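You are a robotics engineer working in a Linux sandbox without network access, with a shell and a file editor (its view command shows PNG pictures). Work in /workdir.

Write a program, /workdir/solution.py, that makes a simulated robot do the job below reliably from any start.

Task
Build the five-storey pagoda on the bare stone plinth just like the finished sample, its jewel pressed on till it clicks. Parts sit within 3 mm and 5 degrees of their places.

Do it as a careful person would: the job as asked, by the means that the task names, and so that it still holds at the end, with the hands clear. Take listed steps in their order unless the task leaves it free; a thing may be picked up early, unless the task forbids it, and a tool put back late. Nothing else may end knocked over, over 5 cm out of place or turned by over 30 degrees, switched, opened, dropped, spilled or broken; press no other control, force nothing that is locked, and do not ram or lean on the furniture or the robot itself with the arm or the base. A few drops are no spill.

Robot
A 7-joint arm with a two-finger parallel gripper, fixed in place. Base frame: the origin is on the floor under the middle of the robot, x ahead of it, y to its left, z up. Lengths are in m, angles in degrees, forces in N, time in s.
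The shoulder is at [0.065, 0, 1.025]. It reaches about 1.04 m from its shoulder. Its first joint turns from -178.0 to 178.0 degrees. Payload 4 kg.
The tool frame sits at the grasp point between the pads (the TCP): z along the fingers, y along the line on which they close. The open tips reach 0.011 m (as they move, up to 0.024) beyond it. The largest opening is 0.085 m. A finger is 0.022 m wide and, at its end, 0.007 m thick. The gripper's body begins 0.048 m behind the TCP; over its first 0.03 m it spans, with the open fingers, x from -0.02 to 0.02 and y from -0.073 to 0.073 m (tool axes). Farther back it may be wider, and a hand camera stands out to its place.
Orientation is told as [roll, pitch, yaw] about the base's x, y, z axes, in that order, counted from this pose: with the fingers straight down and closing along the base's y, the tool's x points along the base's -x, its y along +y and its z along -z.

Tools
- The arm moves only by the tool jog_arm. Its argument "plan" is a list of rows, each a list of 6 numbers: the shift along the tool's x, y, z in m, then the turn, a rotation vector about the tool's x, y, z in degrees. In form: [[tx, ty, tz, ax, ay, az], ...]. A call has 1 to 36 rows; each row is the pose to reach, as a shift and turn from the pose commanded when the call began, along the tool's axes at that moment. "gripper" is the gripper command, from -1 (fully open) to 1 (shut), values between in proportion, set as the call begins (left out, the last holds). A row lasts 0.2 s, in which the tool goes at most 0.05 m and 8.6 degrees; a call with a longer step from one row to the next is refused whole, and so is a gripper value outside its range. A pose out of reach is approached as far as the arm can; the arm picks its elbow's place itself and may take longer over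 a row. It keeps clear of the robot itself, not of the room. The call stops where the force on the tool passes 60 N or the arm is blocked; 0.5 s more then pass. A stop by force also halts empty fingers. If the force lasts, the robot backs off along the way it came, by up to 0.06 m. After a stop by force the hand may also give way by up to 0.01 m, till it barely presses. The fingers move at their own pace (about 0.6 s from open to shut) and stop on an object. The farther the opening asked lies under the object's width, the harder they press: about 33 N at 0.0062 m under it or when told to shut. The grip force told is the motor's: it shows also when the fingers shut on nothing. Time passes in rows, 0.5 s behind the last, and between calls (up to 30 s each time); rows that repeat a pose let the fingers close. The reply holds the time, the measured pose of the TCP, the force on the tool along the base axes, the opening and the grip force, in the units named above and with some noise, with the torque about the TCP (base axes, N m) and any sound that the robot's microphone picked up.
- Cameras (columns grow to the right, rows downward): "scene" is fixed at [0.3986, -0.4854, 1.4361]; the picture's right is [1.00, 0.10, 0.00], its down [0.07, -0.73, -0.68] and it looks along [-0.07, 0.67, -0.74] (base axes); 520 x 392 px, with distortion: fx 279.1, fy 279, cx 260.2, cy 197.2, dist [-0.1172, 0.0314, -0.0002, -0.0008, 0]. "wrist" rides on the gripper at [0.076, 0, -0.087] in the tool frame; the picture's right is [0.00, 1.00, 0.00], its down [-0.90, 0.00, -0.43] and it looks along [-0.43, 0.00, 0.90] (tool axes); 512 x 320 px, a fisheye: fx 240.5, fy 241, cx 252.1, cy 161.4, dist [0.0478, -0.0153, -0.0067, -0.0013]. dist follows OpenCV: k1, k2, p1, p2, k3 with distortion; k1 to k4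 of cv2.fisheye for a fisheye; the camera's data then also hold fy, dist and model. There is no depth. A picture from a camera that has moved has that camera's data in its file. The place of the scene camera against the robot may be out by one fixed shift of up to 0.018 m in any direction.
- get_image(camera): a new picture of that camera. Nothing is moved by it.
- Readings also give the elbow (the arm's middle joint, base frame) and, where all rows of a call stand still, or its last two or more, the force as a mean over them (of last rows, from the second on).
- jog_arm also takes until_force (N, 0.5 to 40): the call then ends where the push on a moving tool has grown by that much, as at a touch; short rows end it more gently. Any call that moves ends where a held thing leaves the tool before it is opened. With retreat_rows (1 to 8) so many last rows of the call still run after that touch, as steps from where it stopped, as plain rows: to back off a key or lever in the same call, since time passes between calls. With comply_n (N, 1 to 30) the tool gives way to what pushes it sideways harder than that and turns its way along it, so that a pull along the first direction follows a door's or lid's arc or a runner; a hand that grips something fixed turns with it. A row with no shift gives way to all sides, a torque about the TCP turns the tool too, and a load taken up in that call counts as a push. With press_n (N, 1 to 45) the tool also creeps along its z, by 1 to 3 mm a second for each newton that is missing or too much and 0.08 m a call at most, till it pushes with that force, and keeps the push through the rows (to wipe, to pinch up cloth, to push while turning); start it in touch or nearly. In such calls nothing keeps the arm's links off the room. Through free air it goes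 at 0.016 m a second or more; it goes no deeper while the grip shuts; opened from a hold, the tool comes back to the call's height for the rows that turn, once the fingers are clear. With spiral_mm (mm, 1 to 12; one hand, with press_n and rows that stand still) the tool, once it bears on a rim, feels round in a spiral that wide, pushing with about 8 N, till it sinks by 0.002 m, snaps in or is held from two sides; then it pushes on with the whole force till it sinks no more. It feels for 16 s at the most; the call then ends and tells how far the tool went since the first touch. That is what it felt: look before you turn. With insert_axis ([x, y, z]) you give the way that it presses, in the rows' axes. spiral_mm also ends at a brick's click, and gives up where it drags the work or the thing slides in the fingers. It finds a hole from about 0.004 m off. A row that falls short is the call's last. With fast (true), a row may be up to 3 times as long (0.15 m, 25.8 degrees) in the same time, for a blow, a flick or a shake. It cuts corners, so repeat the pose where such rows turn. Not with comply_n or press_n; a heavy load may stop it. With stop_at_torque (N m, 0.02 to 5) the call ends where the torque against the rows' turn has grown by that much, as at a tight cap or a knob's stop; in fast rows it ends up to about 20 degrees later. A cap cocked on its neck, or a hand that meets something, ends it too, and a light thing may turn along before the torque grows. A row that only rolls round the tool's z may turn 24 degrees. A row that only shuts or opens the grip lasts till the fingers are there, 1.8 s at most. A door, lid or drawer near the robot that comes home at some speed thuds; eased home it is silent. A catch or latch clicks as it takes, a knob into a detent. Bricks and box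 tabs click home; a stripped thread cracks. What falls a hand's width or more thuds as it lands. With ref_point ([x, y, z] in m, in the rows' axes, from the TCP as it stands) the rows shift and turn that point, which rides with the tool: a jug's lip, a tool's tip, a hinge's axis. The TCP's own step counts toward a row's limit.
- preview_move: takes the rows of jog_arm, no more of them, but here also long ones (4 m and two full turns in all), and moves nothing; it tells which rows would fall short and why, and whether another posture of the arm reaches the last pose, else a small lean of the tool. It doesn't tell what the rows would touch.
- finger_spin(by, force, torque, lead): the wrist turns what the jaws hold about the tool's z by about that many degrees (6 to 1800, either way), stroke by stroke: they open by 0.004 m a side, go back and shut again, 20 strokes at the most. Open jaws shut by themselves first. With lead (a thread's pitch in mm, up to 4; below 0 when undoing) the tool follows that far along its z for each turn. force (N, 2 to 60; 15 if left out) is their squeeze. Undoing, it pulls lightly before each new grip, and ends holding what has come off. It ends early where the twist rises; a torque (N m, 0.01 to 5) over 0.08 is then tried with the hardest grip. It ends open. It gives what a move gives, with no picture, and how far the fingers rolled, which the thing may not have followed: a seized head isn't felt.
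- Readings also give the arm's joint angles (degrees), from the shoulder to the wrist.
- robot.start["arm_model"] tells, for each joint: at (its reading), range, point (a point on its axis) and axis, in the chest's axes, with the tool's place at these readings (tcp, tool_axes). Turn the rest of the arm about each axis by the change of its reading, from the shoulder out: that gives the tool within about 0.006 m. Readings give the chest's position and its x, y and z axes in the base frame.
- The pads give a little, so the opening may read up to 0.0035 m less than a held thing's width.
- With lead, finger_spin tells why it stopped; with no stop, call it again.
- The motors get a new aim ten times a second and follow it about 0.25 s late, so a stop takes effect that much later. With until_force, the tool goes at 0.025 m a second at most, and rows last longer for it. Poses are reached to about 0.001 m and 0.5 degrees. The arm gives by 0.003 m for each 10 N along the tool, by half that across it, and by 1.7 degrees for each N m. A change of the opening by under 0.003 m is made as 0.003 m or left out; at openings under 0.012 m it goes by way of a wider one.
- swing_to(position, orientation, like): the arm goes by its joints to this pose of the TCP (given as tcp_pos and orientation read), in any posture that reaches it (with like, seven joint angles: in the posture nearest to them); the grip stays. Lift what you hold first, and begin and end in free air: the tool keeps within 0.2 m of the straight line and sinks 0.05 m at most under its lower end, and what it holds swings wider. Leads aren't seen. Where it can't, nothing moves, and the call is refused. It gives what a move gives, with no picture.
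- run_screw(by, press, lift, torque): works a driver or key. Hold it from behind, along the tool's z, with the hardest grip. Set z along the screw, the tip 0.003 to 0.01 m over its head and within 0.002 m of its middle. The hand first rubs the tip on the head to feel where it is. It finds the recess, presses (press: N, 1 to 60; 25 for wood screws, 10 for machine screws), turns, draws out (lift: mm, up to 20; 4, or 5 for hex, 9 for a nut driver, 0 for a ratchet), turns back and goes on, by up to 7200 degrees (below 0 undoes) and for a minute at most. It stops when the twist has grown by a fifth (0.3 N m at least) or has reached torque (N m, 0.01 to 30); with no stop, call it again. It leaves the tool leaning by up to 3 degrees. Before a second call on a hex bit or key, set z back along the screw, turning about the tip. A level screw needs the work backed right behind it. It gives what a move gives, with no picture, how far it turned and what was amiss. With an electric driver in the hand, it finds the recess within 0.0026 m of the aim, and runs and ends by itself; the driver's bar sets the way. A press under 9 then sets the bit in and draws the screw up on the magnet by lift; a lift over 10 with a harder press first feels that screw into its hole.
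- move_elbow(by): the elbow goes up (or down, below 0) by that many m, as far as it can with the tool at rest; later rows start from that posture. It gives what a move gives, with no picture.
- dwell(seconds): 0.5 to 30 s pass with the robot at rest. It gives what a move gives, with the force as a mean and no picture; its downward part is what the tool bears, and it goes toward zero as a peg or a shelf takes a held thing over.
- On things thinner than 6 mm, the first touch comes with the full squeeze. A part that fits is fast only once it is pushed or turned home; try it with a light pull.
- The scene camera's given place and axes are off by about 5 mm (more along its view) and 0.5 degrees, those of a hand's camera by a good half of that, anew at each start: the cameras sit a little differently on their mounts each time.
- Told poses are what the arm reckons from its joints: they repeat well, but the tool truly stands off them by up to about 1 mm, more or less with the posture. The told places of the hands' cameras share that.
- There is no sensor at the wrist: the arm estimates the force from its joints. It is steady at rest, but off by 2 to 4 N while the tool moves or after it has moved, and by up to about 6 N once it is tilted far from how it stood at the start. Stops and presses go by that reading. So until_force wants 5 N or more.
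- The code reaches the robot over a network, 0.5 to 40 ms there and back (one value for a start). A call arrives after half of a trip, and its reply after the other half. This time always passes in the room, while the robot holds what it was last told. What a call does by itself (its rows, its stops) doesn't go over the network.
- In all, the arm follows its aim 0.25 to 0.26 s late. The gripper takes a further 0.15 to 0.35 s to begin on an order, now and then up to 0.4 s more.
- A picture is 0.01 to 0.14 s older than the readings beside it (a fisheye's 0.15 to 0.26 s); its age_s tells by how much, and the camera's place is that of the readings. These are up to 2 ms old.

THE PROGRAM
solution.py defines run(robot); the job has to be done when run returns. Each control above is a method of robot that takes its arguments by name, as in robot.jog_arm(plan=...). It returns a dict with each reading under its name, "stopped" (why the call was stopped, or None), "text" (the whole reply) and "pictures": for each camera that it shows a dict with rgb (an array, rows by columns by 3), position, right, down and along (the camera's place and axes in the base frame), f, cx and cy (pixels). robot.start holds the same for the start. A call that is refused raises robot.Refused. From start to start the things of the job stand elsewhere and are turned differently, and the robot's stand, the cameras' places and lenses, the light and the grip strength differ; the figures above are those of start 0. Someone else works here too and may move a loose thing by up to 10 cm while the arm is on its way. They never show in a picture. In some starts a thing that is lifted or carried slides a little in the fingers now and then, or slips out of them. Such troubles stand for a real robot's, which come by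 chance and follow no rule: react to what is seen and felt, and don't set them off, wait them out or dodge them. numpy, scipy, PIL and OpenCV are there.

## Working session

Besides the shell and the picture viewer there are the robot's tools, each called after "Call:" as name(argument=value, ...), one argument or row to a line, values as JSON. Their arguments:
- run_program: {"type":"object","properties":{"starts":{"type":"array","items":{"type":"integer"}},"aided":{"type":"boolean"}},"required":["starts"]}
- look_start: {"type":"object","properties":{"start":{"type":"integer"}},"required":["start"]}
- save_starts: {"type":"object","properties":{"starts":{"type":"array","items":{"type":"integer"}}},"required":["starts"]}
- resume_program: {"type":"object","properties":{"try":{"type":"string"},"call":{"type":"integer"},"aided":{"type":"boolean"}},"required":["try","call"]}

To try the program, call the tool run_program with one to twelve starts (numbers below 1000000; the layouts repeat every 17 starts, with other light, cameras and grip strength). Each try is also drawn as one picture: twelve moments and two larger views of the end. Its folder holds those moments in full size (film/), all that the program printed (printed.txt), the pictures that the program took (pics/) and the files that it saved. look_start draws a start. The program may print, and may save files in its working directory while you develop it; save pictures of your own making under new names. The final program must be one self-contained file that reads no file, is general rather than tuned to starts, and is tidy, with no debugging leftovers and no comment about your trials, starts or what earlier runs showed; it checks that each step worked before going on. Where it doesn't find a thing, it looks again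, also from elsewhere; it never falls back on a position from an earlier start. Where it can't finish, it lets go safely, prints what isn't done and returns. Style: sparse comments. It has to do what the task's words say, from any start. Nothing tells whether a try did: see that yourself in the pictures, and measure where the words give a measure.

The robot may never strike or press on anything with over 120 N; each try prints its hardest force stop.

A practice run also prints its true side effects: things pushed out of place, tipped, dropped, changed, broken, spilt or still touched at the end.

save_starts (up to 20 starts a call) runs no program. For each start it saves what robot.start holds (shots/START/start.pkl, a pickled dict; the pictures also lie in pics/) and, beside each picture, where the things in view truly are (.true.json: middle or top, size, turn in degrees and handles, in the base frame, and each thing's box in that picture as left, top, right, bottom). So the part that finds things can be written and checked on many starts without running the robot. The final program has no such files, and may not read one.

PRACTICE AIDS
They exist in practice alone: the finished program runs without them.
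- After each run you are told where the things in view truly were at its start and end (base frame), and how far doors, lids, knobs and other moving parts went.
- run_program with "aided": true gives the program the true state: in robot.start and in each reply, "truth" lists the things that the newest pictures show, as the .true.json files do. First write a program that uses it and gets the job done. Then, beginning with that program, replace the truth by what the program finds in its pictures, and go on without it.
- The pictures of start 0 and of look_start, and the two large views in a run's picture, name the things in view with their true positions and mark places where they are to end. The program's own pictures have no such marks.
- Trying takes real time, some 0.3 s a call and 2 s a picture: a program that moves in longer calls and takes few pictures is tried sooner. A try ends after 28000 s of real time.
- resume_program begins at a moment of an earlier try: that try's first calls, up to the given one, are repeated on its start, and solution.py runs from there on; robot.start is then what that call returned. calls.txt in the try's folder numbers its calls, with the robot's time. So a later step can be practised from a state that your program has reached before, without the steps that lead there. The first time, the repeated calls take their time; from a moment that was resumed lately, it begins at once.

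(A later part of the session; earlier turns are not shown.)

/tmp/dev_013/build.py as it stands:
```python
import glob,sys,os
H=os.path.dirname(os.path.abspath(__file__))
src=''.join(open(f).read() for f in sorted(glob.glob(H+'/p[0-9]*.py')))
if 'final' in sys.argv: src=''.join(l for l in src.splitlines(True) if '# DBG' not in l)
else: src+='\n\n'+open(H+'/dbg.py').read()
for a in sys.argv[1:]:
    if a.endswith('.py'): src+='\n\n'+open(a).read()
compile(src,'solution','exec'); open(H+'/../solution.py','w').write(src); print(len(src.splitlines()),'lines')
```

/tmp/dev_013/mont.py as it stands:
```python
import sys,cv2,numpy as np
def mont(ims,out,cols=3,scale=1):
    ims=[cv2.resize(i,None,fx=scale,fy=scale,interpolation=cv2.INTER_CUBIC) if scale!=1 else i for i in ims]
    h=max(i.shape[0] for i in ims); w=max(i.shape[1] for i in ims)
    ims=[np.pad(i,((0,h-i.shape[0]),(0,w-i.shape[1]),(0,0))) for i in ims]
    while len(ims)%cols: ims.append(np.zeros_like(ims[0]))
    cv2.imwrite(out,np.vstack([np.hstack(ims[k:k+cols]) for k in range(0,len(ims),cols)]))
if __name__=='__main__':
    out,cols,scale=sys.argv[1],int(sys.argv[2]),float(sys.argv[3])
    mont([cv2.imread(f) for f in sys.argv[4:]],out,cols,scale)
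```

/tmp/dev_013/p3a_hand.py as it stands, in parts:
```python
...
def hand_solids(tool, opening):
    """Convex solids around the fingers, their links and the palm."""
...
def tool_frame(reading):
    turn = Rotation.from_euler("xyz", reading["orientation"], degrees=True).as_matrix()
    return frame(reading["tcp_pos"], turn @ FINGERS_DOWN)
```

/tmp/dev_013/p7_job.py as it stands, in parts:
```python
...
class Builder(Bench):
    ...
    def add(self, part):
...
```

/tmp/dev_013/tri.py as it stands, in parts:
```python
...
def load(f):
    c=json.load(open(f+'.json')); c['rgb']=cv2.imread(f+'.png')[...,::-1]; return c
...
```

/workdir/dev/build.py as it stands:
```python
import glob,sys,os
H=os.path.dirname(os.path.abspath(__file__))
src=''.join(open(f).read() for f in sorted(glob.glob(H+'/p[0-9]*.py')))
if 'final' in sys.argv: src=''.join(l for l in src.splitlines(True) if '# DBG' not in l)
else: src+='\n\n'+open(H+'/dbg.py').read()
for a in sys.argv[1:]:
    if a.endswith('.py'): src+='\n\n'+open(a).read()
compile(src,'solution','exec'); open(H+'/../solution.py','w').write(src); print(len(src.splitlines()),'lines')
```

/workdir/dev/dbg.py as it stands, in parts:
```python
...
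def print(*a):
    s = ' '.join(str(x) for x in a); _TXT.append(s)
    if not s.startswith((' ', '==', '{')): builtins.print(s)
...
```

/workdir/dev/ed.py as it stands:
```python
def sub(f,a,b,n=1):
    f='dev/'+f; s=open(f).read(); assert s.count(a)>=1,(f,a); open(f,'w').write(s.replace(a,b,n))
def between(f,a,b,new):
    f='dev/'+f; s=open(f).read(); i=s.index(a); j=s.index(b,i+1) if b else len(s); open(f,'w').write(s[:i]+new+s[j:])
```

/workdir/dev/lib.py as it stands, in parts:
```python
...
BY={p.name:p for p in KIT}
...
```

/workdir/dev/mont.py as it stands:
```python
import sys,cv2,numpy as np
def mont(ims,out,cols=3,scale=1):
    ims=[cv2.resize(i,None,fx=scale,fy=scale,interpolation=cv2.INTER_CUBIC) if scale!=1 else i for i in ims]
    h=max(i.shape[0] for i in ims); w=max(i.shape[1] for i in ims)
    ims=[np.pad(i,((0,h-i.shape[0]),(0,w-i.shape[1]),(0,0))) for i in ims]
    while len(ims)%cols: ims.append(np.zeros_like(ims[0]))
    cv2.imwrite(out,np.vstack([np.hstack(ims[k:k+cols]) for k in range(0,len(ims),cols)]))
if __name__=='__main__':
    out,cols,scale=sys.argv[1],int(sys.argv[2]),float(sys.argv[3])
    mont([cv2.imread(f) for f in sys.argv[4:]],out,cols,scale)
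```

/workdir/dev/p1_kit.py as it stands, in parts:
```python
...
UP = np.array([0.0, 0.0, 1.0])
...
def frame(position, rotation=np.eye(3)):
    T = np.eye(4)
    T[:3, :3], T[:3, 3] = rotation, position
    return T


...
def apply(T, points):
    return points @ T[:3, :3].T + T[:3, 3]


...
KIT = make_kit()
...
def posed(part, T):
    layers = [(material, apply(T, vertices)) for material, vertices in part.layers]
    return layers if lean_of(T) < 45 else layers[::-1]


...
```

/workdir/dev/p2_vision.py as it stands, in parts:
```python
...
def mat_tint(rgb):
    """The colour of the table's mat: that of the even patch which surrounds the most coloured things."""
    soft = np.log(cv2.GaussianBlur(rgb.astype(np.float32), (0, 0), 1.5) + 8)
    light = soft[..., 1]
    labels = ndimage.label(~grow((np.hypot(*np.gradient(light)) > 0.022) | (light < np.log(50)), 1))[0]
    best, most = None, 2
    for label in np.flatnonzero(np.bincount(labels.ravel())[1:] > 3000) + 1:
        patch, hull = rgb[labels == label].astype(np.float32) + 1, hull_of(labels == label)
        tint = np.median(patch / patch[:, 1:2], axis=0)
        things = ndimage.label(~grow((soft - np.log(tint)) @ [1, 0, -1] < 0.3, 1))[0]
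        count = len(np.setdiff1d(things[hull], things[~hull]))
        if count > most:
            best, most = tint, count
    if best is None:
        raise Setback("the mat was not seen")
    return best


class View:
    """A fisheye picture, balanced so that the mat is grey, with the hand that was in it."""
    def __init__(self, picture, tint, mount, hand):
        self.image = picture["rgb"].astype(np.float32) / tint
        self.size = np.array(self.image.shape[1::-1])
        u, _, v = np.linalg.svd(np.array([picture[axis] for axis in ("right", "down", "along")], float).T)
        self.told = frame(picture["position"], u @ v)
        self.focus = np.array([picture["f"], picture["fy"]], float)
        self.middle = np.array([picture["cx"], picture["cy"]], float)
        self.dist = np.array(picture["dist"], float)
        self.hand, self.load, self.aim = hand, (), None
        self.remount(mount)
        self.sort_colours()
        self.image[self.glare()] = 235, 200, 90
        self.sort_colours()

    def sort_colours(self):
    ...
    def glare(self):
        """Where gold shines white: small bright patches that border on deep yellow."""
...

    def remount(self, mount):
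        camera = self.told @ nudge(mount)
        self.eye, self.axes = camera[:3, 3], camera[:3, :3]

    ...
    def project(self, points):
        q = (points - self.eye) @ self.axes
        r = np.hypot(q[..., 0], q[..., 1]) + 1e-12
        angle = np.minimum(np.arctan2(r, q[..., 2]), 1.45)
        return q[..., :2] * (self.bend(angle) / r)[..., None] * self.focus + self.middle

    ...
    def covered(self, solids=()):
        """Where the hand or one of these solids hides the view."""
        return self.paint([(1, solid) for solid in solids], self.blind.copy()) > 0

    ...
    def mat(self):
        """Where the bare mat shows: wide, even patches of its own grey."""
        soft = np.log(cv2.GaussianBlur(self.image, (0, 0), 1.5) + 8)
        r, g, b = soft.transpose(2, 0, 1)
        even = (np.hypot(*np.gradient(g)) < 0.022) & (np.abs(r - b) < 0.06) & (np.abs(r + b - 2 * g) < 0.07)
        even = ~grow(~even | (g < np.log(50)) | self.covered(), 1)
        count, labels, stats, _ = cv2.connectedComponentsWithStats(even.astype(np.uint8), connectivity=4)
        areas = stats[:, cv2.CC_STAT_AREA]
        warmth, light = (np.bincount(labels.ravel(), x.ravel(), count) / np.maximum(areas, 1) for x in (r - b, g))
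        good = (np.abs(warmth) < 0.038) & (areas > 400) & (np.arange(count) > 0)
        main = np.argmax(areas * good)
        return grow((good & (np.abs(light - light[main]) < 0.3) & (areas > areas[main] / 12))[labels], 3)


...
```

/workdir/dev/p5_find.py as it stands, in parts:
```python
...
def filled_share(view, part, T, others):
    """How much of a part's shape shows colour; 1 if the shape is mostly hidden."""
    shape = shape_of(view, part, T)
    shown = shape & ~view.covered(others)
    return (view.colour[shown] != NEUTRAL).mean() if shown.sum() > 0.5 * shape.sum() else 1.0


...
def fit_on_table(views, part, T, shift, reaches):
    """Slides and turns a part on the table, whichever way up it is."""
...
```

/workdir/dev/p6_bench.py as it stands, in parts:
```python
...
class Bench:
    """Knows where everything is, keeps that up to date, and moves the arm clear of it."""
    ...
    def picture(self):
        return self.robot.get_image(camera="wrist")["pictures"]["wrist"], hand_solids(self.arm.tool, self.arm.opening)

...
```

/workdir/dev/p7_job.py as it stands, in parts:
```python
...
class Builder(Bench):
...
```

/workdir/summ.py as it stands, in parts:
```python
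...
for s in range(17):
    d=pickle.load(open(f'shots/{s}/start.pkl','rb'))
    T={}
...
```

View /tmp/m.png

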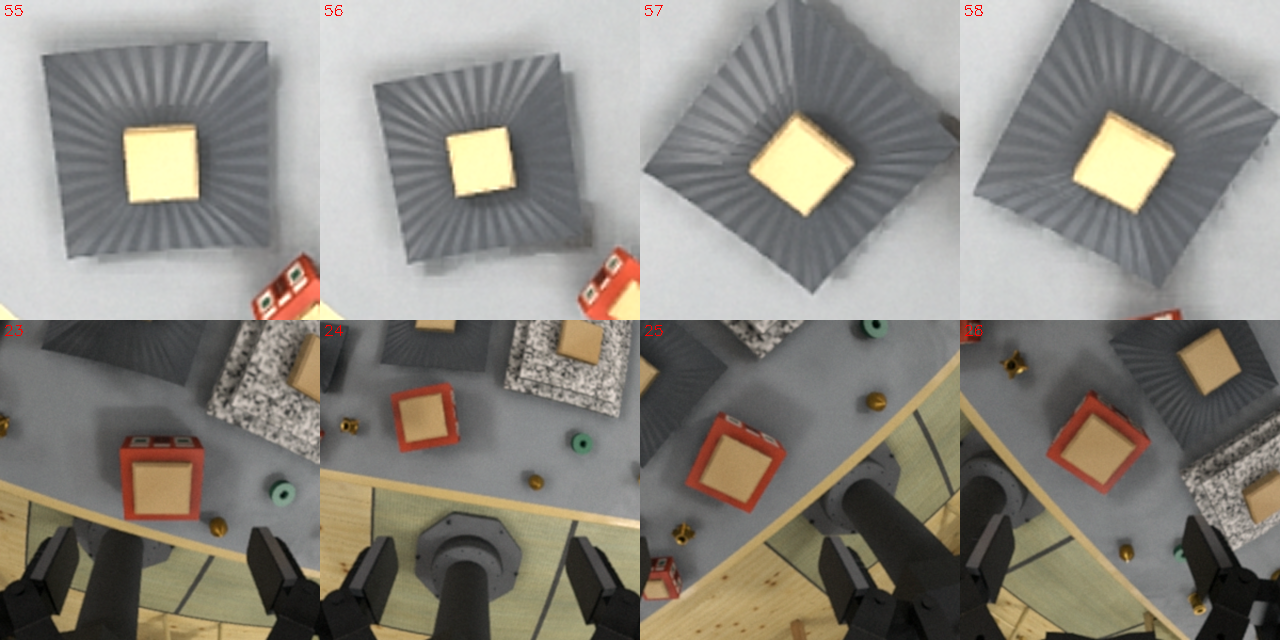

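```bash
cd /workdir && cat > /tmp/t_peg.py <<'EOF'
import sys; sys.path.insert(0,'dev')
from lib import *
for d in sorted(glob.glob('runs/02[356]_start*')):
    S=pickle.load(open(d+'/state.pkl','rb')); L=pickle.load(open(d+'/log.pkl','rb')); rows=[]
    for i,(t,r,l) in enumerate(L):
        if not t.startswith('look/take') and not t.startswith('look/check_tower'): continue
        k=r['built']-('check_tower' in t)
        if not 0<k<11 or KIT[k].name not in r['poses']: continue
        p=KIT[k]; v=View.__new__(View); pic=r['pictures']['wrist']
        v.size=np.array([512,320]); u,_,w=np.linalg.svd(np.array([pic[a] for a in('right','down','along')],float).T); v.told=frame(pic['position'],u@w); v.focus=np.array([pic['f'],pic['fy']]); v.middle=np.array([pic['cx'],pic['cy']]); v.dist=np.array(pic['dist']); v.remount(S['mount'])
        x,y=v.project(apply(r['poses'][p.name],UP*p.height)).astype(int)
        if not(3<x<508 and 3<y<316): continue
        raw=pic['rgb'][y-3:y+4,x-3:x+4].reshape(-1,3).mean(0); c=np.log(raw/S['tint']+12)
        rows.append((c[0]-c[2],i,raw.round().tolist(),np.median(pic['rgb'][...,1])))
    rows=[q for q in rows if q[2][1]>170]
    if rows: print(d[5:],S['tint'].round(2),[(round(q[0],2),)+q[1:] for q in sorted(rows)[:2]])
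EOF
python /tmp/t_peg.py | sed 's/np.float64//g'
```

```text
023_start2 [0.91 1.   1.04] [((0.43), 37, [199.0, 185.0, 144.0], (150.0)), ((0.45), 46, [211.0, 195.0, 149.0], (144.0))]
023_start4 [0.92 1.   1.  ] [((0.42), 30, [194.0, 179.0, 134.0], (122.0)), ((0.43), 45, [224.0, 208.0, 154.0], (157.0))]
023_start5 [0.94 1.   1.06] [((0.42), 49, [210.0, 191.0, 152.0], (132.0))]
023_start6 [0.97 1.   1.02] [((0.43), 45, [238.0, 210.0, 159.0], (145.0)), ((0.43), 35, [242.0, 214.0, 160.0], (157.0))]
023_start7 [0.89 1.   1.1 ] [((0.36), 82, [212.0, 205.0, 179.0], (117.0)), ((0.4), 77, [202.0, 194.0, 162.0], (153.0))]
023_start8 [0.95 1.   1.07] [((0.39), 58, [222.0, 207.0, 166.0], (155.0)), ((0.42), 59, [216.0, 197.0, 155.0], (159.0))]
025_start11 [0.94 1.   1.04] [((0.42), 51, [208.0, 190.0, 146.0], (135.0)), ((0.44), 45, [195.0, 177.0, 135.0], (121.0))]
025_start12 [0.94 1.   1.  ] [((0.43), 45, [218.0, 198.0, 147.0], (141.0)), ((0.43), 39, [194.0, 175.0, 130.0], (102.0))]
025_start13 [0.98 1.   1.  ] [((0.45), 40, [211.0, 181.0, 132.0], (130.0))]
025_start14 [0.92 1.   1.02] [((0.42), 45, [227.0, 210.0, 159.0], (154.0)), ((0.49), 55, [189.0, 171.0, 123.0], (135.0))]
025_start16 [0.95 1.   0.96] [((0.42), 41, [219.0, 197.0, 143.0], (139.0)), ((0.45), 31, [192.0, 171.0, 120.0], (116.0))]
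025_start2 [0.91 1.   1.04] [((0.44), 45, [183.0, 171.0, 130.0], (122.0)), ((0.44), 31, [211.0, 195.0, 150.0], (144.0))]
025_start9 [0.93 1.   1.07] [((0.44), 43, [219.0, 200.0, 159.0], (144.0)), ((0.44), 34, [190.0, 174.0, 137.0], (142.0))]
026_start18 [0.9  1.   1.03] [((0.45), 37, [192.0, 180.0, 135.0], (128.0)), ((0.45), 43, [202.0, 190.0, 143.0], (134.0))]
026_start20 [0.93 1.   1.08] [((0.36), 54, [193.0, 179.0, 153.0], (100.0)), ((0.41), 43, [243.0, 225.0, 182.0], (153.0))]
026_start21 [0.99 1.   0.98] [((0.43), 36, [206.0, 178.0, 129.0], (123.0)), ((0.44), 46, [203.0, 176.0, 127.0], (133.0))]
026_start22 [0.96 1.   1.05] [((0.41), 42, [249.0, 226.0, 177.0], (157.0)), ((0.45), 51, [201.0, 178.0, 137.0], (135.0))]
026_start23 [0.96 1.   0.99] [((0.2), 40, [255.0, 255.0, 213.0], (215.0)), ((0.2), 35, [255.0, 255.0, 211.0], (214.0))]
026_start24 [0.98 1.   0.97] [((0.38), 30, [218.0, 193.0, 145.0], (147.0)), ((0.38), 39, [238.0, 214.0, 158.0], (149.0))]
026_start25 [0.99 1.   0.98] [((0.41), 43, [232.0, 202.0, 148.0], (146.0)), ((0.42), 44, [197.0, 171.0, 125.0], (134.0))]
026_start27 [0.93 1.   1.03] [((-0.01), 47, [167.0, 181.0, 186.0], (152.0)), ((0.36), 51, [254.0, 251.0, 192.0], (182.0))]
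026_start32 [0.98 1.   1.  ] [((0.43), 29, [216.0, 188.0, 139.0], (133.0))]
```

```bash
cd /workdir && cat > /tmp/t_over.py <<'EOF'
import sys; sys.path.insert(0,'dev')
from lib import *
d=sys.argv[1]
S=pickle.load(open(d+'/state.pkl','rb')); L=pickle.load(open(d+'/log.pkl','rb')); ims=[]
for i in eval(sys.argv[2]):
    t,r,l=L[i]; v=View(r['pictures']['wrist'],S['tint'],S['mount'],hand_solids(tool_frame(l),l['opening']))
    c=np.array([(60,60,60),(0,220,255),(0,0,255),(0,200,0)],np.uint8)[v.colour]; c[v.mat&(v.colour==0)]=(120,120,120)
    a=r['pictures']['wrist']['rgb'][...,::-1].copy(); cv2.putText(a,str(i),(3,15),0,0.5,(0,0,255))
    ims.append(np.vstack([a,c]))
cv2.imwrite('/tmp/m.png',np.hstack(ims))
EOF
cp /tmp/t_over.py dev/t_over.py; python /tmp/t_over.py runs/026_start23 "[2,40,100]"; grep -E "^  (fit|sight|top|own|hold)|^==" runs/026_start23/trace.txt | awk '/^==/{printf "\n%s %s:",$2,$3} /fit/{printf " f%s/%s",$(NF-2),$(NF-1)} /sight/{printf " s%s",$(NF-1)} /own/{printf " o%s",$(NF-1)} /top/{for(i=1;i<=NF;i++) if($i=="was") printf " t%s",$(i-2)}'
```

```text
largest storey: f0.79/0.94 f0.69/0.90 s0.85 t0.91 t0.91 t0.82
largest roof: f0.62/0.94 f0.72/0.96 s0.97 t0.68 t0.76 t0.75
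large storey: f0.84/0.65 f0.03/0.12
large storey: f0.88/0.67 f0.91/0.83 s0.92 t0.96 t0.76 t0.82
large roof: f0.69/0.96 f0.81/0.96 s0.94 t0.86 t0.84 t0.93
medium storey: f0.83/0.80 f0.70/0.88 s0.90 t0.90 t0.85 t0.96
medium roof: f0.46/0.41
medium roof: f0.50/0.88 f0.77/0.96 s0.90 t0.75 t0.86 t0.90
small storey: f0.82/0.93 f0.71/0.89 s0.86 t0.66 t0.79 t0.84
small roof: f0.54/0.97 f0.79/0.95 s0.72 t0.92 t0.86 t0.89
smallest storey: f0.83/0.92 f0.89/0.87 s0.85 t0.76 t0.79 t0.86
smallest roof: f0.77/0.90 f0.77/0.93 s0.97 t0.93 t0.88 t0.89
spire foot: f0.99/0.99 f0.93/0.99 s0.96 t0.95 t0.89 t0.98
mast 532.6: f0.93/0.98 f0.76/0.98 s0.96 t0.84 t0.89 t0.84
lotus collar: f0.99/1.00 f0.91/0.96 s0.79 t0.98 t0.83 t0.70 o0.79
nine-ring sleeve: f0.93/0.94 f0.96/0.97 s0.91 t0.79 t0.72 t0.76 o0.92
flame ornament: f0.82/0.93 f0.83/0.97 s0.73 t0.77 t0.74 t0.69 o0.88
jewel 699.6: f0.99/0.94 f0.89/0.95 s0.79 t0.82 t0.71 t0.87 o0.95
```

View /tmp/m.png

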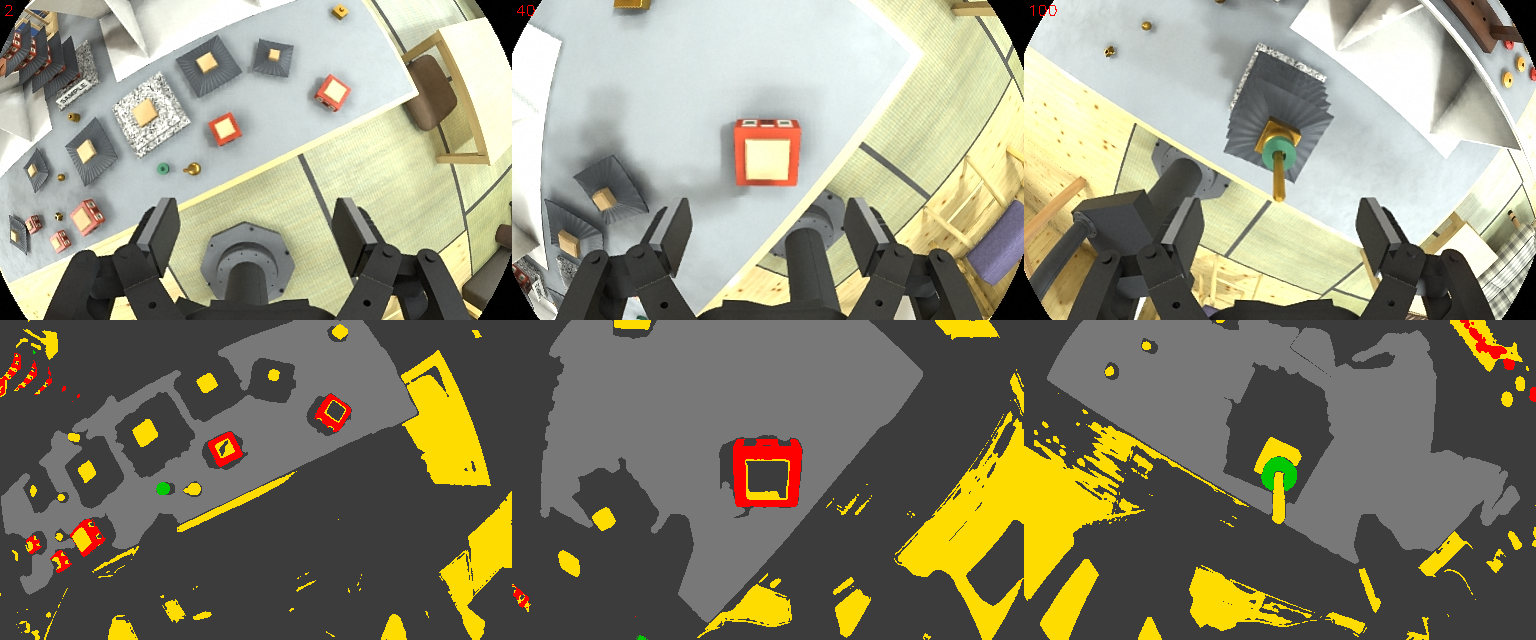

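```bash
cd /workdir && cat > dev/t_recheck.py <<'EOF'
# replays the hover and grip-depth fits of recorded runs
import sys; sys.path.insert(0,'dev')
from lib import *
for d in sys.argv[1:]:
    S=pickle.load(open(d+'/state.pkl','rb')); L=pickle.load(open(d+'/log.pkl','rb')); rows=[]
    for i,(t,r,l) in enumerate(L):
        if not t.startswith('look/take'): continue
        p=KIT[r['built']]; P={BY[n]:T for n,T in r['poses'].items()}
        v=View(r['pictures']['wrist'],S['tint'],S['mount'],hand_solids(tool_frame(l),l['opening']))
        f=fit_on_table([v],p,P[p],4,(6,3,2)); s=filled_share(v,p,f.pose,[x for q,T in P.items() if q is not p for _,x in posed(q,T)])
        rows.append((round(f.quality+s,2),round(f.quality,2),round(s,2),i,p.name))
    if rows: print(d[5:],'mean %.2f'%np.mean([q[0] for q in rows]),' '.join('%s#%d %.2f/%.2f;'%(q[4],q[3],q[1],q[2]) for q in sorted(rows)[:4]))
EOF
python dev/t_recheck.py runs/026_start2[0237] > /tmp/before.txt; python - <<'EOF'
import sys
sys.path.insert(0,'dev')
from ed import *
sub('p2_vision.py','''        self.image[self.glare()] = 235, 200, 90
''','''        self.image[self.glare()] = 235, 200, 90
        self.restore_wood(picture["rgb"])
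''')
sub('p2_vision.py','''    def remount(self, mount):''','''    def restore_wood(self, raw):
        """Gives overexposed wood its red and green back, going by its blue."""
        washed = (raw[..., 0] > 250) & (raw[..., 1] > 230) & (raw[..., 2] < 243) & (self.image @ [0, 1, -1] > 10)
        self.image[washed] = np.maximum(self.image[washed], self.image[washed][:, 2:] * [1.55, 1.35, 1])

    def remount(self, mount):''')
EOF
cat /tmp/before.txt; python dev/t_recheck.py runs/026_start2[0237]; python dev/t_survey.py runs/026_start2[37];  python /tmp/t_over.py runs/026_start23 "[2,40,55]"
```

```text
026_start20 mean 1.74 largest storey#19 0.02/0.03; nine-ring sleeve#91 0.72/0.93; medium roof#49 0.70/0.98; small storey#54 0.80/0.90;
026_start22 mean 1.73 small roof#57 0.62/0.95; smallest storey#63 0.76/0.84; medium roof#47 0.64/0.97; flame ornament#96 0.69/0.94;
026_start23 mean 1.66 large storey#36 0.03/0.11; medium roof#55 0.46/0.41; medium roof#59 0.50/0.88; large storey#35 0.84/0.65;
026_start27 mean 1.71 medium storey#47 0.00/0.00; large roof#42 0.68/0.99; small roof#66 0.69/0.98; largest roof#32 0.71/0.96;
026_start20 mean 1.74 largest storey#19 0.02/0.03; nine-ring sleeve#91 0.72/0.93; medium roof#49 0.70/0.98; small storey#54 0.80/0.90;
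026_start22 mean 1.73 small roof#57 0.62/0.95; smallest storey#63 0.76/0.84; medium roof#47 0.64/0.97; flame ornament#96 0.69/0.94;
026_start23 mean 1.73 large storey#36 0.03/0.13; small storey#65 0.68/0.89; medium storey#51 0.70/0.88; largest storey#26 0.69/0.90;
026_start27 mean 1.72 medium storey#47 0.00/0.00; large roof#42 0.68/0.99; small roof#66 0.69/0.98; largest roof#32 0.71/0.96;
026_start23 25 wide: red 5 of 20 missing [] wrong [] stray [([0.43, 0.64], 0.294, 1, np.float64(0.8)), ([0.55, 0.6], 0.353, 2, np.float64(1.2)), ([0.7, 0.42], 0.326, 1, np.float64(1.2)), ([0.35, 0.77], 0.33, 1, np.float64(1.4)), ([0.75, 0.38], 0.335, 1, np.float64(1.8)), ([0.62, 0.49], 0.325, 1, np.float64(1.9)), ([0.66, 0.1], 0.071, 2, np.float64(2.2)), ([0.76, -0.12], -0.014, 1, np.float64(2.3)), ([0.65, 0.08], 0.052, 2, np.float64(2.3)), ([0.76, 0.46], 0.399, 1, np.float64(2.4)), ([0.81, -0.09], 0.0, 1, np.float64(2.7)), ([0.68, 0.1], 0.088, 2, np.float64(2.9)), ([0.84, 0.39], 0.316, 1, np.float64(3.1)), ([0.45, 0.56], 0.258, 1, np.float64(3.2)), ([0.5, 0.52], 0.263, 1, np.float64(3.8))]
026_start27 26 wide: red 5 of 17 missing [] wrong [] stray [([0.43, 0.56], 0.382, 2, np.float64(1.3)), ([0.48, 0.09], 0.088, 2, np.float64(1.7)), ([0.38, 0.05], -0.013, 1, np.float64(1.8)), ([0.07, 0.48], 0.072, 1, np.float64(2.5)), ([0.14, 0.43], 0.091, 2, np.float64(2.7)), ([0.52, -0.04], 0.021, 1, np.float64(3.7))]
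```

View /tmp/m.png

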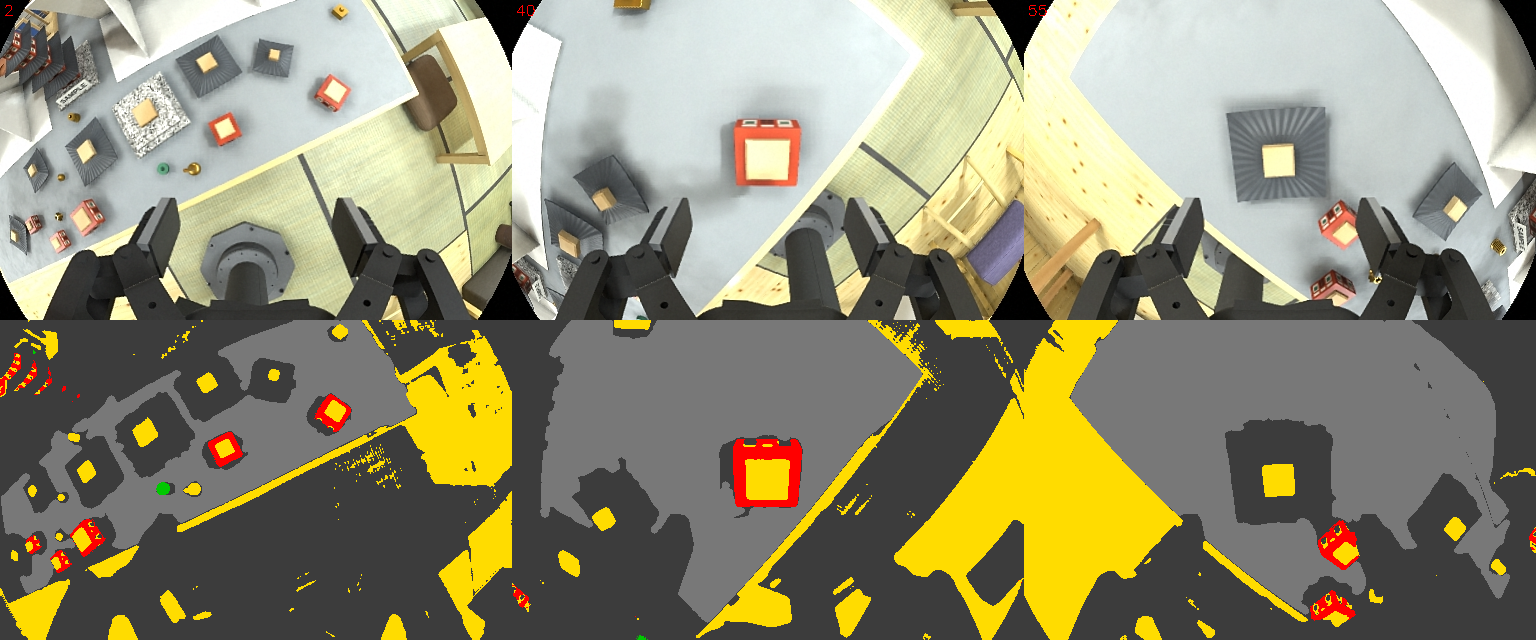

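```bash
cd /workdir && python - <<'EOF'
import sys
sys.path.insert(0,'dev')
from ed import *
sub('p2_vision.py','''        washed = (raw[..., 0] > 250) & (raw[..., 1] > 230) & (raw[..., 2] < 243) & (self.image @ [0, 1, -1] > 10)
''','''        labels = ndimage.label((raw[..., 0] > 250) & (raw[..., 1] > 230))[0]
        white = np.bincount(labels.ravel(), raw[..., 2].ravel() > 243) > 0.2 * np.bincount(labels.ravel())
        washed = (labels > 0) & ~white[labels] & (self.image @ [0, 1, -1] > 10)
''')
sub('p2_vision.py','(g < np.log(50)) | self.covered(), 1)','(g < np.log(50)) | (g > np.log(256)) | self.covered(), 1)')
EOF
python dev/t_recheck.py runs/026_start2[37]; python dev/t_survey.py runs/026_start2[37] runs/025_start16 | sed 's/np.float64//g';  python /tmp/t_over.py runs/026_start23 "[1,12,55]"
```

```text
026_start23 mean 1.73 large storey#36 0.03/0.13; small storey#65 0.68/0.89; medium storey#51 0.70/0.88; largest storey#26 0.69/0.90;
026_start27 mean 1.72 medium storey#47 0.00/0.00; large roof#42 0.68/0.99; small roof#66 0.69/0.98; largest roof#32 0.71/0.96;
026_start23 25 wide: red 5 of 17 missing [] wrong [] stray [([0.55, 0.6], 0.354, 2, (1.2)), ([0.66, 0.1], 0.073, 2, (2.2)), ([0.76, -0.12], -0.012, 1, (2.3)), ([0.65, 0.08], 0.054, 2, (2.3)), ([0.81, -0.09], -0.001, 1, (2.7)), ([0.68, 0.1], 0.09, 2, (2.9)), ([0.45, 0.56], 0.259, 1, (3.2)), ([0.5, 0.52], 0.263, 1, (3.8))]
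026_start27 26 wide: red 5 of 17 missing [] wrong [] stray [([0.43, 0.56], 0.382, 2, (1.3)), ([0.48, 0.09], 0.088, 2, (1.7)), ([0.38, 0.05], -0.013, 1, (1.8)), ([0.07, 0.48], 0.072, 1, (2.5)), ([0.14, 0.43], 0.091, 2, (2.7)), ([0.52, -0.04], 0.021, 1, (3.7))]
025_start16 21 wide: red 5 of 17 missing [] wrong [] stray [([0.3, 0.44], 0.107, 2, (2.4)), ([0.54, 0.15], 0.068, 2, (3.1))]
```

View /tmp/m.png

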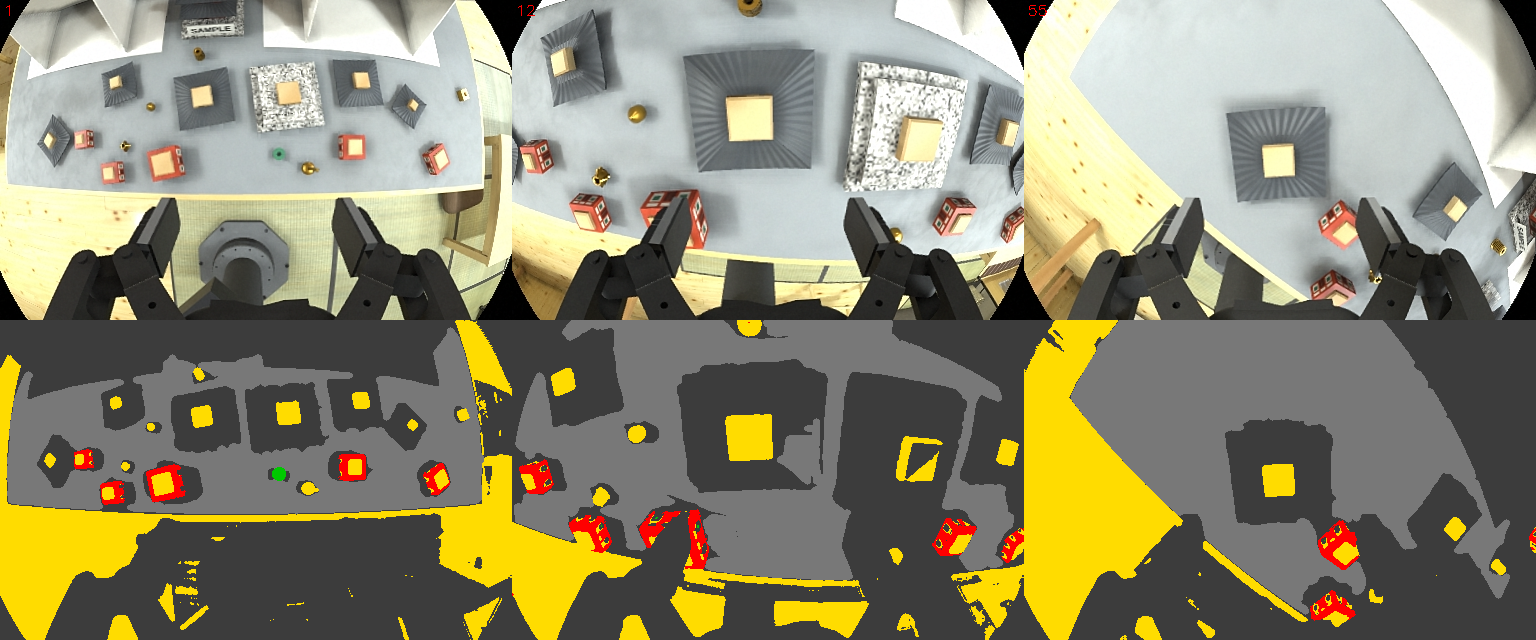

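```bash
cd /workdir && python - <<'EOF'
import sys
sys.path.insert(0,'dev')
from ed import *
sub('p2_vision.py','''(labels > 0) & ~white[labels] & (self.image @ [0, 1, -1] > 10)''','''(labels > 0) & (self.image @ [0, 1, -1] > np.where(white, 30, 10)[labels])''')
EOF
python dev/t_survey.py runs/026_start23 | sed 's/np.float64//g'
```

```text
026_start23 25 wide: red 5 of 17 missing [] wrong [] stray [([0.55, 0.6], 0.354, 2, (1.2)), ([0.66, 0.1], 0.072, 2, (2.2)), ([0.76, -0.12], -0.012, 1, (2.3)), ([0.65, 0.08], 0.054, 2, (2.3)), ([0.81, -0.09], -0.001, 1, (2.7)), ([0.68, 0.1], 0.09, 2, (2.9)), ([0.45, 0.56], 0.259, 1, (3.2)), ([0.5, 0.52], 0.263, 1, (3.8))]
```

Call:
save_starts(
  starts=[102,119,136,153,170,187,204,221,238,255,272,289,306,323,340,357,374,391,408,425],
)

```text
shots/102: start.pkl, pics/000_scene.true.json, pics/000_wrist.true.json
shots/119: start.pkl, pics/000_scene.true.json, pics/000_wrist.true.json
shots/136: start.pkl, pics/000_scene.true.json, pics/000_wrist.true.json
shots/153: start.pkl, pics/000_scene.true.json, pics/000_wrist.true.json
shots/170: start.pkl, pics/000_scene.true.json, pics/000_wrist.true.json
shots/187: start.pkl, pics/000_scene.true.json, pics/000_wrist.true.json
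shots/204: start.pkl, pics/000_scene.true.json, pics/000_wrist.true.json
shots/221: start.pkl, pics/000_scene.true.json, pics/000_wrist.true.json
shots/238: start.pkl, pics/000_scene.true.json, pics/000_wrist.true.json
shots/255: start.pkl, pics/000_scene.true.json, pics/000_wrist.true.json
shots/272: start.pkl, pics/000_scene.true.json, pics/000_wrist.true.json
shots/289: start.pkl, pics/000_scene.true.json, pics/000_wrist.true.json
shots/306: start.pkl, pics/000_scene.true.json, pics/000_wrist.true.json
shots/323: start.pkl, pics/000_scene.true.json, pics/000_wrist.true.json
shots/340: start.pkl, pics/000_scene.true.json, pics/000_wrist.true.json
shots/357: start.pkl, pics/000_scene.true.json, pics/000_wrist.true.json
shots/374: start.pkl, pics/000_scene.true.json, pics/000_wrist.true.json
shots/391: start.pkl, pics/000_scene.true.json, pics/000_wrist.true.json
shots/408: start.pkl, pics/000_scene.true.json, pics/000_wrist.true.json
shots/425: start.pkl, pics/000_scene.true.json, pics/000_wrist.true.json
```

Call:
save_starts(
  starts=[108,125,142,159,176,193,210,227,244,261,278,295,312,329,346,363,380,397,414,431],
)

```text
shots/108: start.pkl, pics/000_scene.true.json, pics/000_wrist.true.json
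shots/125: start.pkl, pics/000_scene.true.json, pics/000_wrist.true.json
shots/142: start.pkl, pics/000_scene.true.json, pics/000_wrist.true.json
shots/159: start.pkl, pics/000_scene.true.json, pics/000_wrist.true.json
shots/176: start.pkl, pics/000_scene.true.json, pics/000_wrist.true.json
shots/193: start.pkl, pics/000_scene.true.json, pics/000_wrist.true.json
shots/210: start.pkl, pics/000_scene.true.json, pics/000_wrist.true.json
shots/227: start.pkl, pics/000_scene.true.json, pics/000_wrist.true.json
shots/244: start.pkl, pics/000_scene.true.json, pics/000_wrist.true.json
shots/261: start.pkl, pics/000_scene.true.json, pics/000_wrist.true.json
shots/278: start.pkl, pics/000_scene.true.json, pics/000_wrist.true.json
shots/295: start.pkl, pics/000_scene.true.json, pics/000_wrist.true.json
shots/312: start.pkl, pics/000_scene.true.json, pics/000_wrist.true.json
shots/329: start.pkl, pics/000_scene.true.json, pics/000_wrist.true.json
shots/346: start.pkl, pics/000_scene.true.json, pics/000_wrist.true.json
shots/363: start.pkl, pics/000_scene.true.json, pics/000_wrist.true.json
shots/380: start.pkl, pics/000_scene.true.json, pics/000_wrist.true.json
shots/397: start.pkl, pics/000_scene.true.json, pics/000_wrist.true.json
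shots/414: start.pkl, pics/000_scene.true.json, pics/000_wrist.true.json
shots/431: start.pkl, pics/000_scene.true.json, pics/000_wrist.true.json
```

```bash
cd /workdir && cat > /tmp/t_light.py <<'EOF'
import sys; sys.path.insert(0,'dev')
from lib import *
rows=[]
for s in sorted(int(x) for x in os.listdir('shots')):
    if s%17 not in (0,6): continue
    st=pickle.load(open(f'shots/{s}/start.pkl','rb')); rgb=st['pictures']['wrist']['rgb']
    g=rgb[...,1].astype(np.float32); noise=np.median(np.abs(g-cv2.GaussianBlur(g,(0,0),1.5))[40:200,100:400])
    sharp=np.percentile(np.abs(cv2.Laplacian(g,cv2.CV_32F)),99.5)/np.median(g)
    try: tint=mat_tint(rgb).round(2)
    except Setback: tint=None
    im=cv2.resize(rgb[...,::-1],(256,160),interpolation=cv2.INTER_AREA); cv2.putText(im,str(s),(3,15),0,0.5,(0,0,255),2)
    rows.append((s%17,np.median(g[20:200,80:430]),s,round(float(noise),2),round(float(sharp),2),tint,im))
rows.sort(key=lambda r:r[:2])
for r in rows: print(r[:6])
ims=[r[6] for r in rows]
while len(ims)%6: ims.append(ims[0]*0)
cv2.imwrite('/tmp/m.png',np.vstack([np.hstack(ims[k:k+6]) for k in range(0,len(ims),6)]))
EOF
python /tmp/t_light.py | sed 's/np.float32//; s/array//; s/, dtype=float32//'
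```

```text
(0, (119.0), 0, 2.32, 1.16, ([0.97, 1.  , 1.02]))
(0, (120.0), 119, 1.69, 1.29, ([0.92, 1.  , 1.05]))
(0, (124.0), 221, 2.15, 1.02, ([0.98, 1.  , 1.06]))
(0, (125.0), 408, 1.43, 0.79, ([0.96, 1.  , 0.98]))
(0, (127.0), 204, 1.3, 0.31, ([0.94, 1.  , 1.06]))
(0, (130.0), 170, 1.62, 0.56, ([0.96, 1.  , 1.02]))
(0, (132.0), 374, 1.6, 1.08, ([0.93, 1.  , 1.07]))
(0, (136.0), 238, 1.43, 0.48, ([0.96, 1.  , 0.99]))
(0, (138.0), 391, 1.69, 0.54, ([0.98, 1.  , 1.01]))
(0, (143.0), 136, 1.87, 1.51, ([0.96, 1.  , 1.04]))
(0, (144.0), 340, 1.84, 1.55, ([0.91, 1.  , 1.06]))
(0, (146.0), 255, 1.69, 0.55, ([0.92, 1.  , 0.99]))
(0, (149.0), 153, 1.64, 0.58, ([0.9 , 1.  , 1.06]))
(0, (150.0), 102, 1.46, 0.74, ([0.91, 1.  , 1.03]))
(0, (156.0), 306, 1.75, 0.55, ([0.96, 1.  , 1.01]))
(0, (162.0), 323, 1.68, 0.34, ([0.95, 1.  , 0.99]))
(0, (163.0), 187, 1.44, 0.25, ([0.91, 1.  , 1.02]))
(0, (168.0), 425, 2.77, 1.11, ([0.98, 1.  , 0.99]))
(0, (171.0), 289, 2.11, 0.67, ([0.89, 1.  , 1.07]))
(0, (178.0), 272, 2.18, 0.31, ([0.96, 1.  , 1.01]))
(0, (185.0), 357, 1.43, 0.38, ([0.95, 1.  , 1.06]))
(6, (112.0), 125, 1.6, 0.87, ([0.96, 1.  , 0.96]))
(6, (124.0), 261, 1.57, 0.78, ([0.97, 1.  , 1.02]))
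(6, (124.0), 397, 1.38, 0.41, ([0.96, 1.  , 1.01]))
(6, (125.0), 329, 1.95, 1.12, ([0.96, 1.  , 0.97]))
(6, (125.0), 414, 1.53, 0.94, ([0.94, 1.  , 1.02]))
(6, (129.0), 363, 1.36, 0.46, ([0.96, 1.  , 0.99]))
(6, (133.0), 176, 2.26, 1.18, ([0.92, 1.  , 0.99]))
(6, (133.0), 193, 1.75, 0.38, ([0.9 , 1.  , 1.06]))
(6, (133.0), 278, 1.47, 0.38, ([0.9 , 1.  , 1.03]))
(6, (135.0), 159, 1.92, 0.56, ([0.88, 1.  , 1.07]))
(6, (137.0), 312, 2.19, 1.35, ([1.01, 1.  , 0.98]))
(6, (146.0), 142, 1.14, 0.3, ([0.94, 1.  , 0.97]))
(6, (149.0), 227, 2.24, 0.8, ([0.93, 1.  , 1.01]))
(6, (151.0), 244, 1.5, 0.55, ([1.02, 1.  , 1.  ]))
(6, (152.0), 108, 2.07, 0.89, ([1.  , 1.  , 0.95]))
(6, (154.0), 295, 1.54, 0.36, ([0.93, 1.  , 1.03]))
(6, (154.0), 346, 1.85, 0.77, ([0.96, 1.  , 1.05]))
(6, (162.0), 6, 1.7, 0.35, ([0.97, 1.  , 1.02]))
(6, (164.0), 210, 1.97, 1.12, ([0.93, 1.  , 1.05]))
(6, (166.0), 380, 1.34, 0.3, ([0.98, 1.  , 0.98]))
(6, (178.0), 431, 1.91, 0.67, ([0.96, 1.  , 0.97]))
```

View /tmp/m.png

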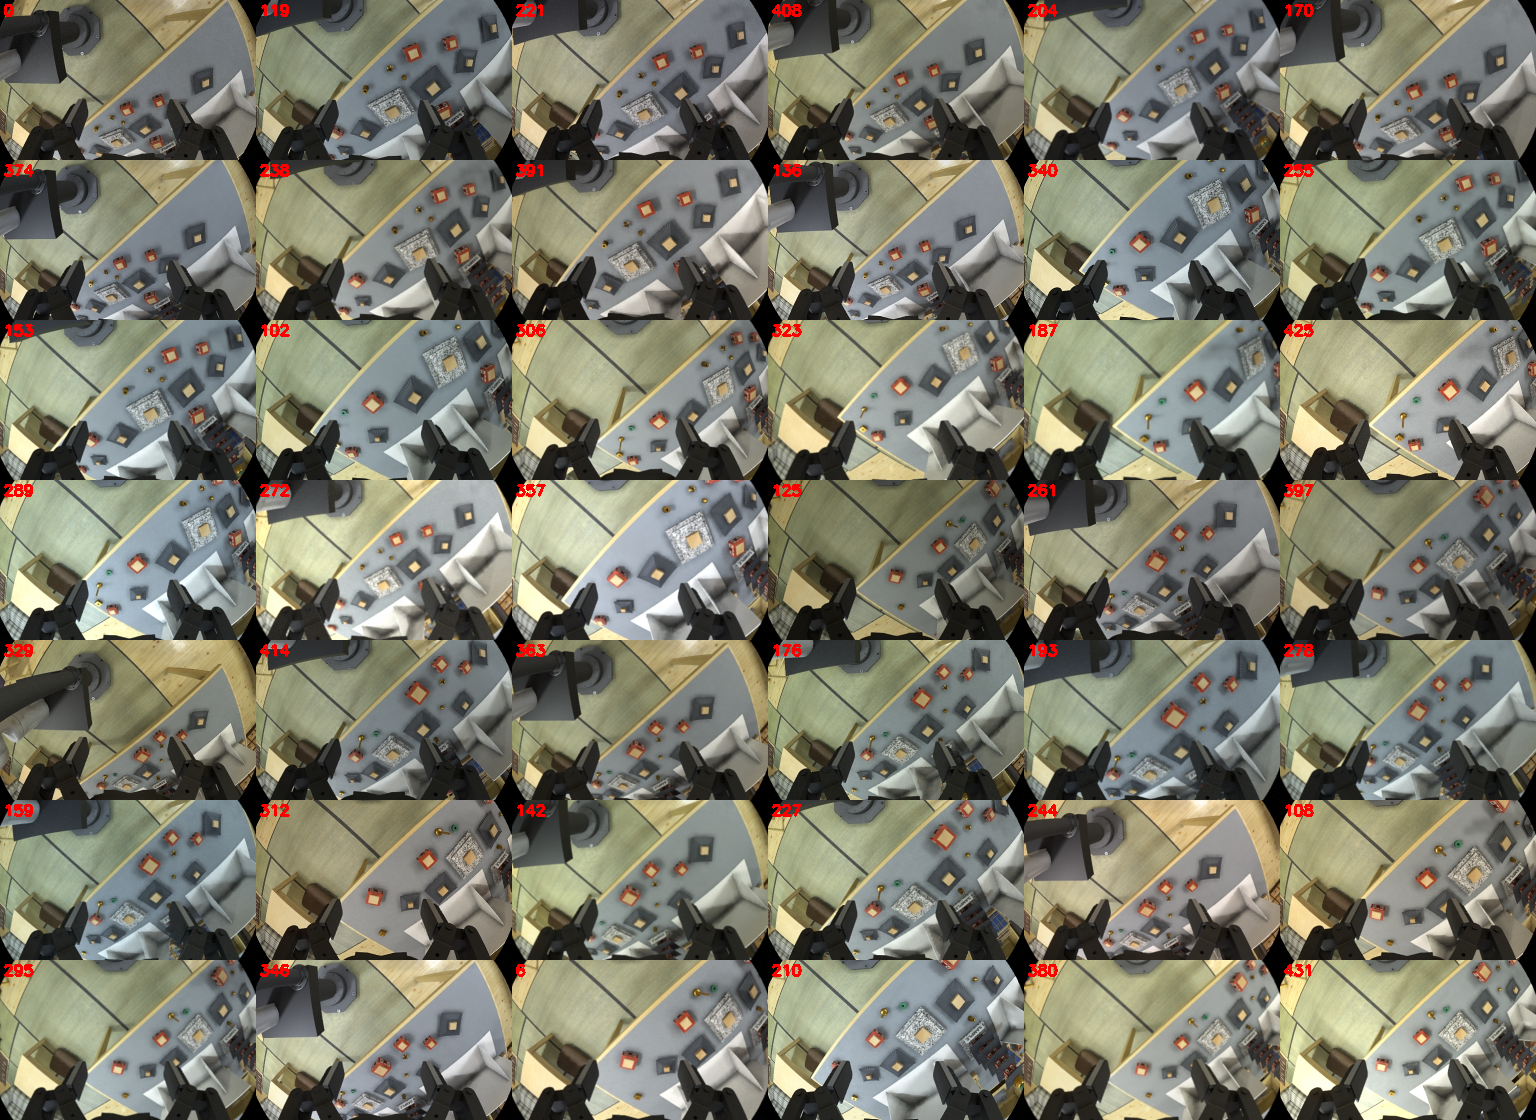

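```bash
cd /workdir && cat dev/resume.py; grep -n -A1 "snap " runs/026_start24/trace.txt | grep -B1 "spire foot" | head -8
```

```text
# usage: python dev/resume.py runs/X call [extra.py]  -> builds solution.py that goes on from that snapshot
import sys,pickle,zlib,base64,subprocess
S=pickle.load(open(sys.argv[1]+'/snaps.pkl','rb')); n=int(sys.argv[2])
open('/tmp/res.py','w').write('''import zlib,base64
CALL0=%d
_S=pickle.loads(zlib.decompress(base64.b64decode(%r)))
_init2=Bench.__init__
def _new2(self,robot):
    robot.start=dict(robot.start,pictures=dict(scene=_S['scene'])); _init2(self,robot)
Bench.__init__=_new2
def _survey(self):
    by={p.name:p for p in KIT}
    self.tint,self.mount,self.table,self.hint=_S['tint'],_S['mount'],_S['table'],_S['hint']
    self.poses={by[k]:T for k,T in _S['poses'].items()}; self.built=KIT[:_S['built']]; self.surveyed=True
    g=self.ground=Ground.__new__(Ground); vars(g).update(_S['ground'])
    marks=np.arange(-g.HALF,g.HALF,g.CELL); g.cells=np.stack(np.meshgrid(marks,marks,[self.table],indexing="ij"),axis=-1)[:,:,0]
    g.mark_tall([(T[:3,3],p.radius) for p,T in self.poses.items()])
Bench.survey=_survey
'''%(n,base64.b64encode(zlib.compress(S[n])).decode()))
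subprocess.run(['python','dev/build.py','/tmp/res.py']+sys.argv[3:])
352:  snap 254
353-== spire foot 430.5
--
391:  snap 281
392-== spire foot 476.8
--
411:  snap 297
412-== spire foot 511.7
```

```bash
cd /workdir && cat > /tmp/extra.py <<'EOF'
_s0=Bench.survey
def _s1(self):
    _s0(self); self.hint=self.poses.pop(KIT[11])[:3,3]; self.handled.add(KIT[11])
Bench.survey=_s1
Builder.still_to_do=lambda self: ['x']*(len(self.built)<13)
EOF
python dev/resume.py runs/026_start24 281 /tmp/extra.py
```

```text
1714 lines
```

Call:
resume_program(
  try="026_start24",
  call=281,
)

```text
start 24: the program ran to its end; ended at 715 s after 121 calls; force stops 0; side effects: none; picture: runs/029_start24/film.png
truly, at the start (base frame, m): pagoda plinth middle [0.559, 0.344, 0.746], turned -57.0 degrees; largest storey middle [0.353, 0.405, 0.749], turned 59.0 degrees; largest roof middle [0.454, 0.471, 0.744], turned -53.0 degrees; large storey middle [0.618, 0.081, 0.745], turned -135.0 degrees; large roof middle [0.692, 0.254, 0.744], turned -37.0 degrees; medium storey middle [0.719, 0.12, 0.745], turned -144.0 degrees; medium roof middle [0.195, 0.558, 0.744], turned 101.0 degrees; small storey middle [0.461, 0.251, 0.745], turned -157.0 degrees; small roof middle [0.34, 0.525, 0.744], turned 138.0 degrees; smallest storey middle [0.241, 0.655, 0.745], turned -131.0 degrees; smallest roof middle [0.776, 0.18, 0.744], turned 134.0 degrees; square spire foot middle [0.559, 0.116, 0.741], turned 19.0 degrees; spire mast middle [0.835, 0.143, 0.766], turned -8.0 degrees; lotus collar middle [0.419, 0.338, 0.735], turned 177.0 degrees; nine-ring sleeve middle [0.287, 0.382, 0.742], turned 100.0 degrees; flame ornament middle [0.548, 0.2, 0.738], turned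 118.0 degrees
truly, at the end (base frame, m): pagoda plinth middle [0.559, 0.344, 0.746], turned -57.0 degrees; largest roof middle [0.56, 0.344, 0.796], turned -57.0 degrees; large roof middle [0.559, 0.343, 0.837], turned 33.0 degrees; medium storey middle [0.56, 0.343, 0.855], turned -147.0 degrees; medium roof middle [0.56, 0.343, 0.878], turned 33.0 degrees; small storey middle [0.56, 0.343, 0.895], turned 123.0 degrees; small roof middle [0.559, 0.343, 0.919], turned 123.0 degrees; smallest storey middle [0.559, 0.343, 0.936], turned -147.0 degrees; smallest roof middle [0.559, 0.343, 0.96], turned 123.0 degrees; square spire foot middle [0.559, 0.343, 0.974], turned 124.0 degrees; spire mast middle [0.56, 0.343, 1.014], turned 24.0 degrees; lotus collar middle [0.419, 0.338, 0.735], turned 177.0 degrees; nine-ring sleeve middle [0.287, 0.382, 0.742], turned 100.0 degrees; flame ornament middle [0.466, 0.232, 0.738], turned 159.0 degrees; spire jewel middle [0.378, 0.308, 0.739], turned 141.0 degrees
Trying again: the spire foot had fallen over.
Trying again: the spire foot had fallen over.
Trying again: the spire foot had fallen over.
The pagoda is built and its jewel has clicked home.
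```

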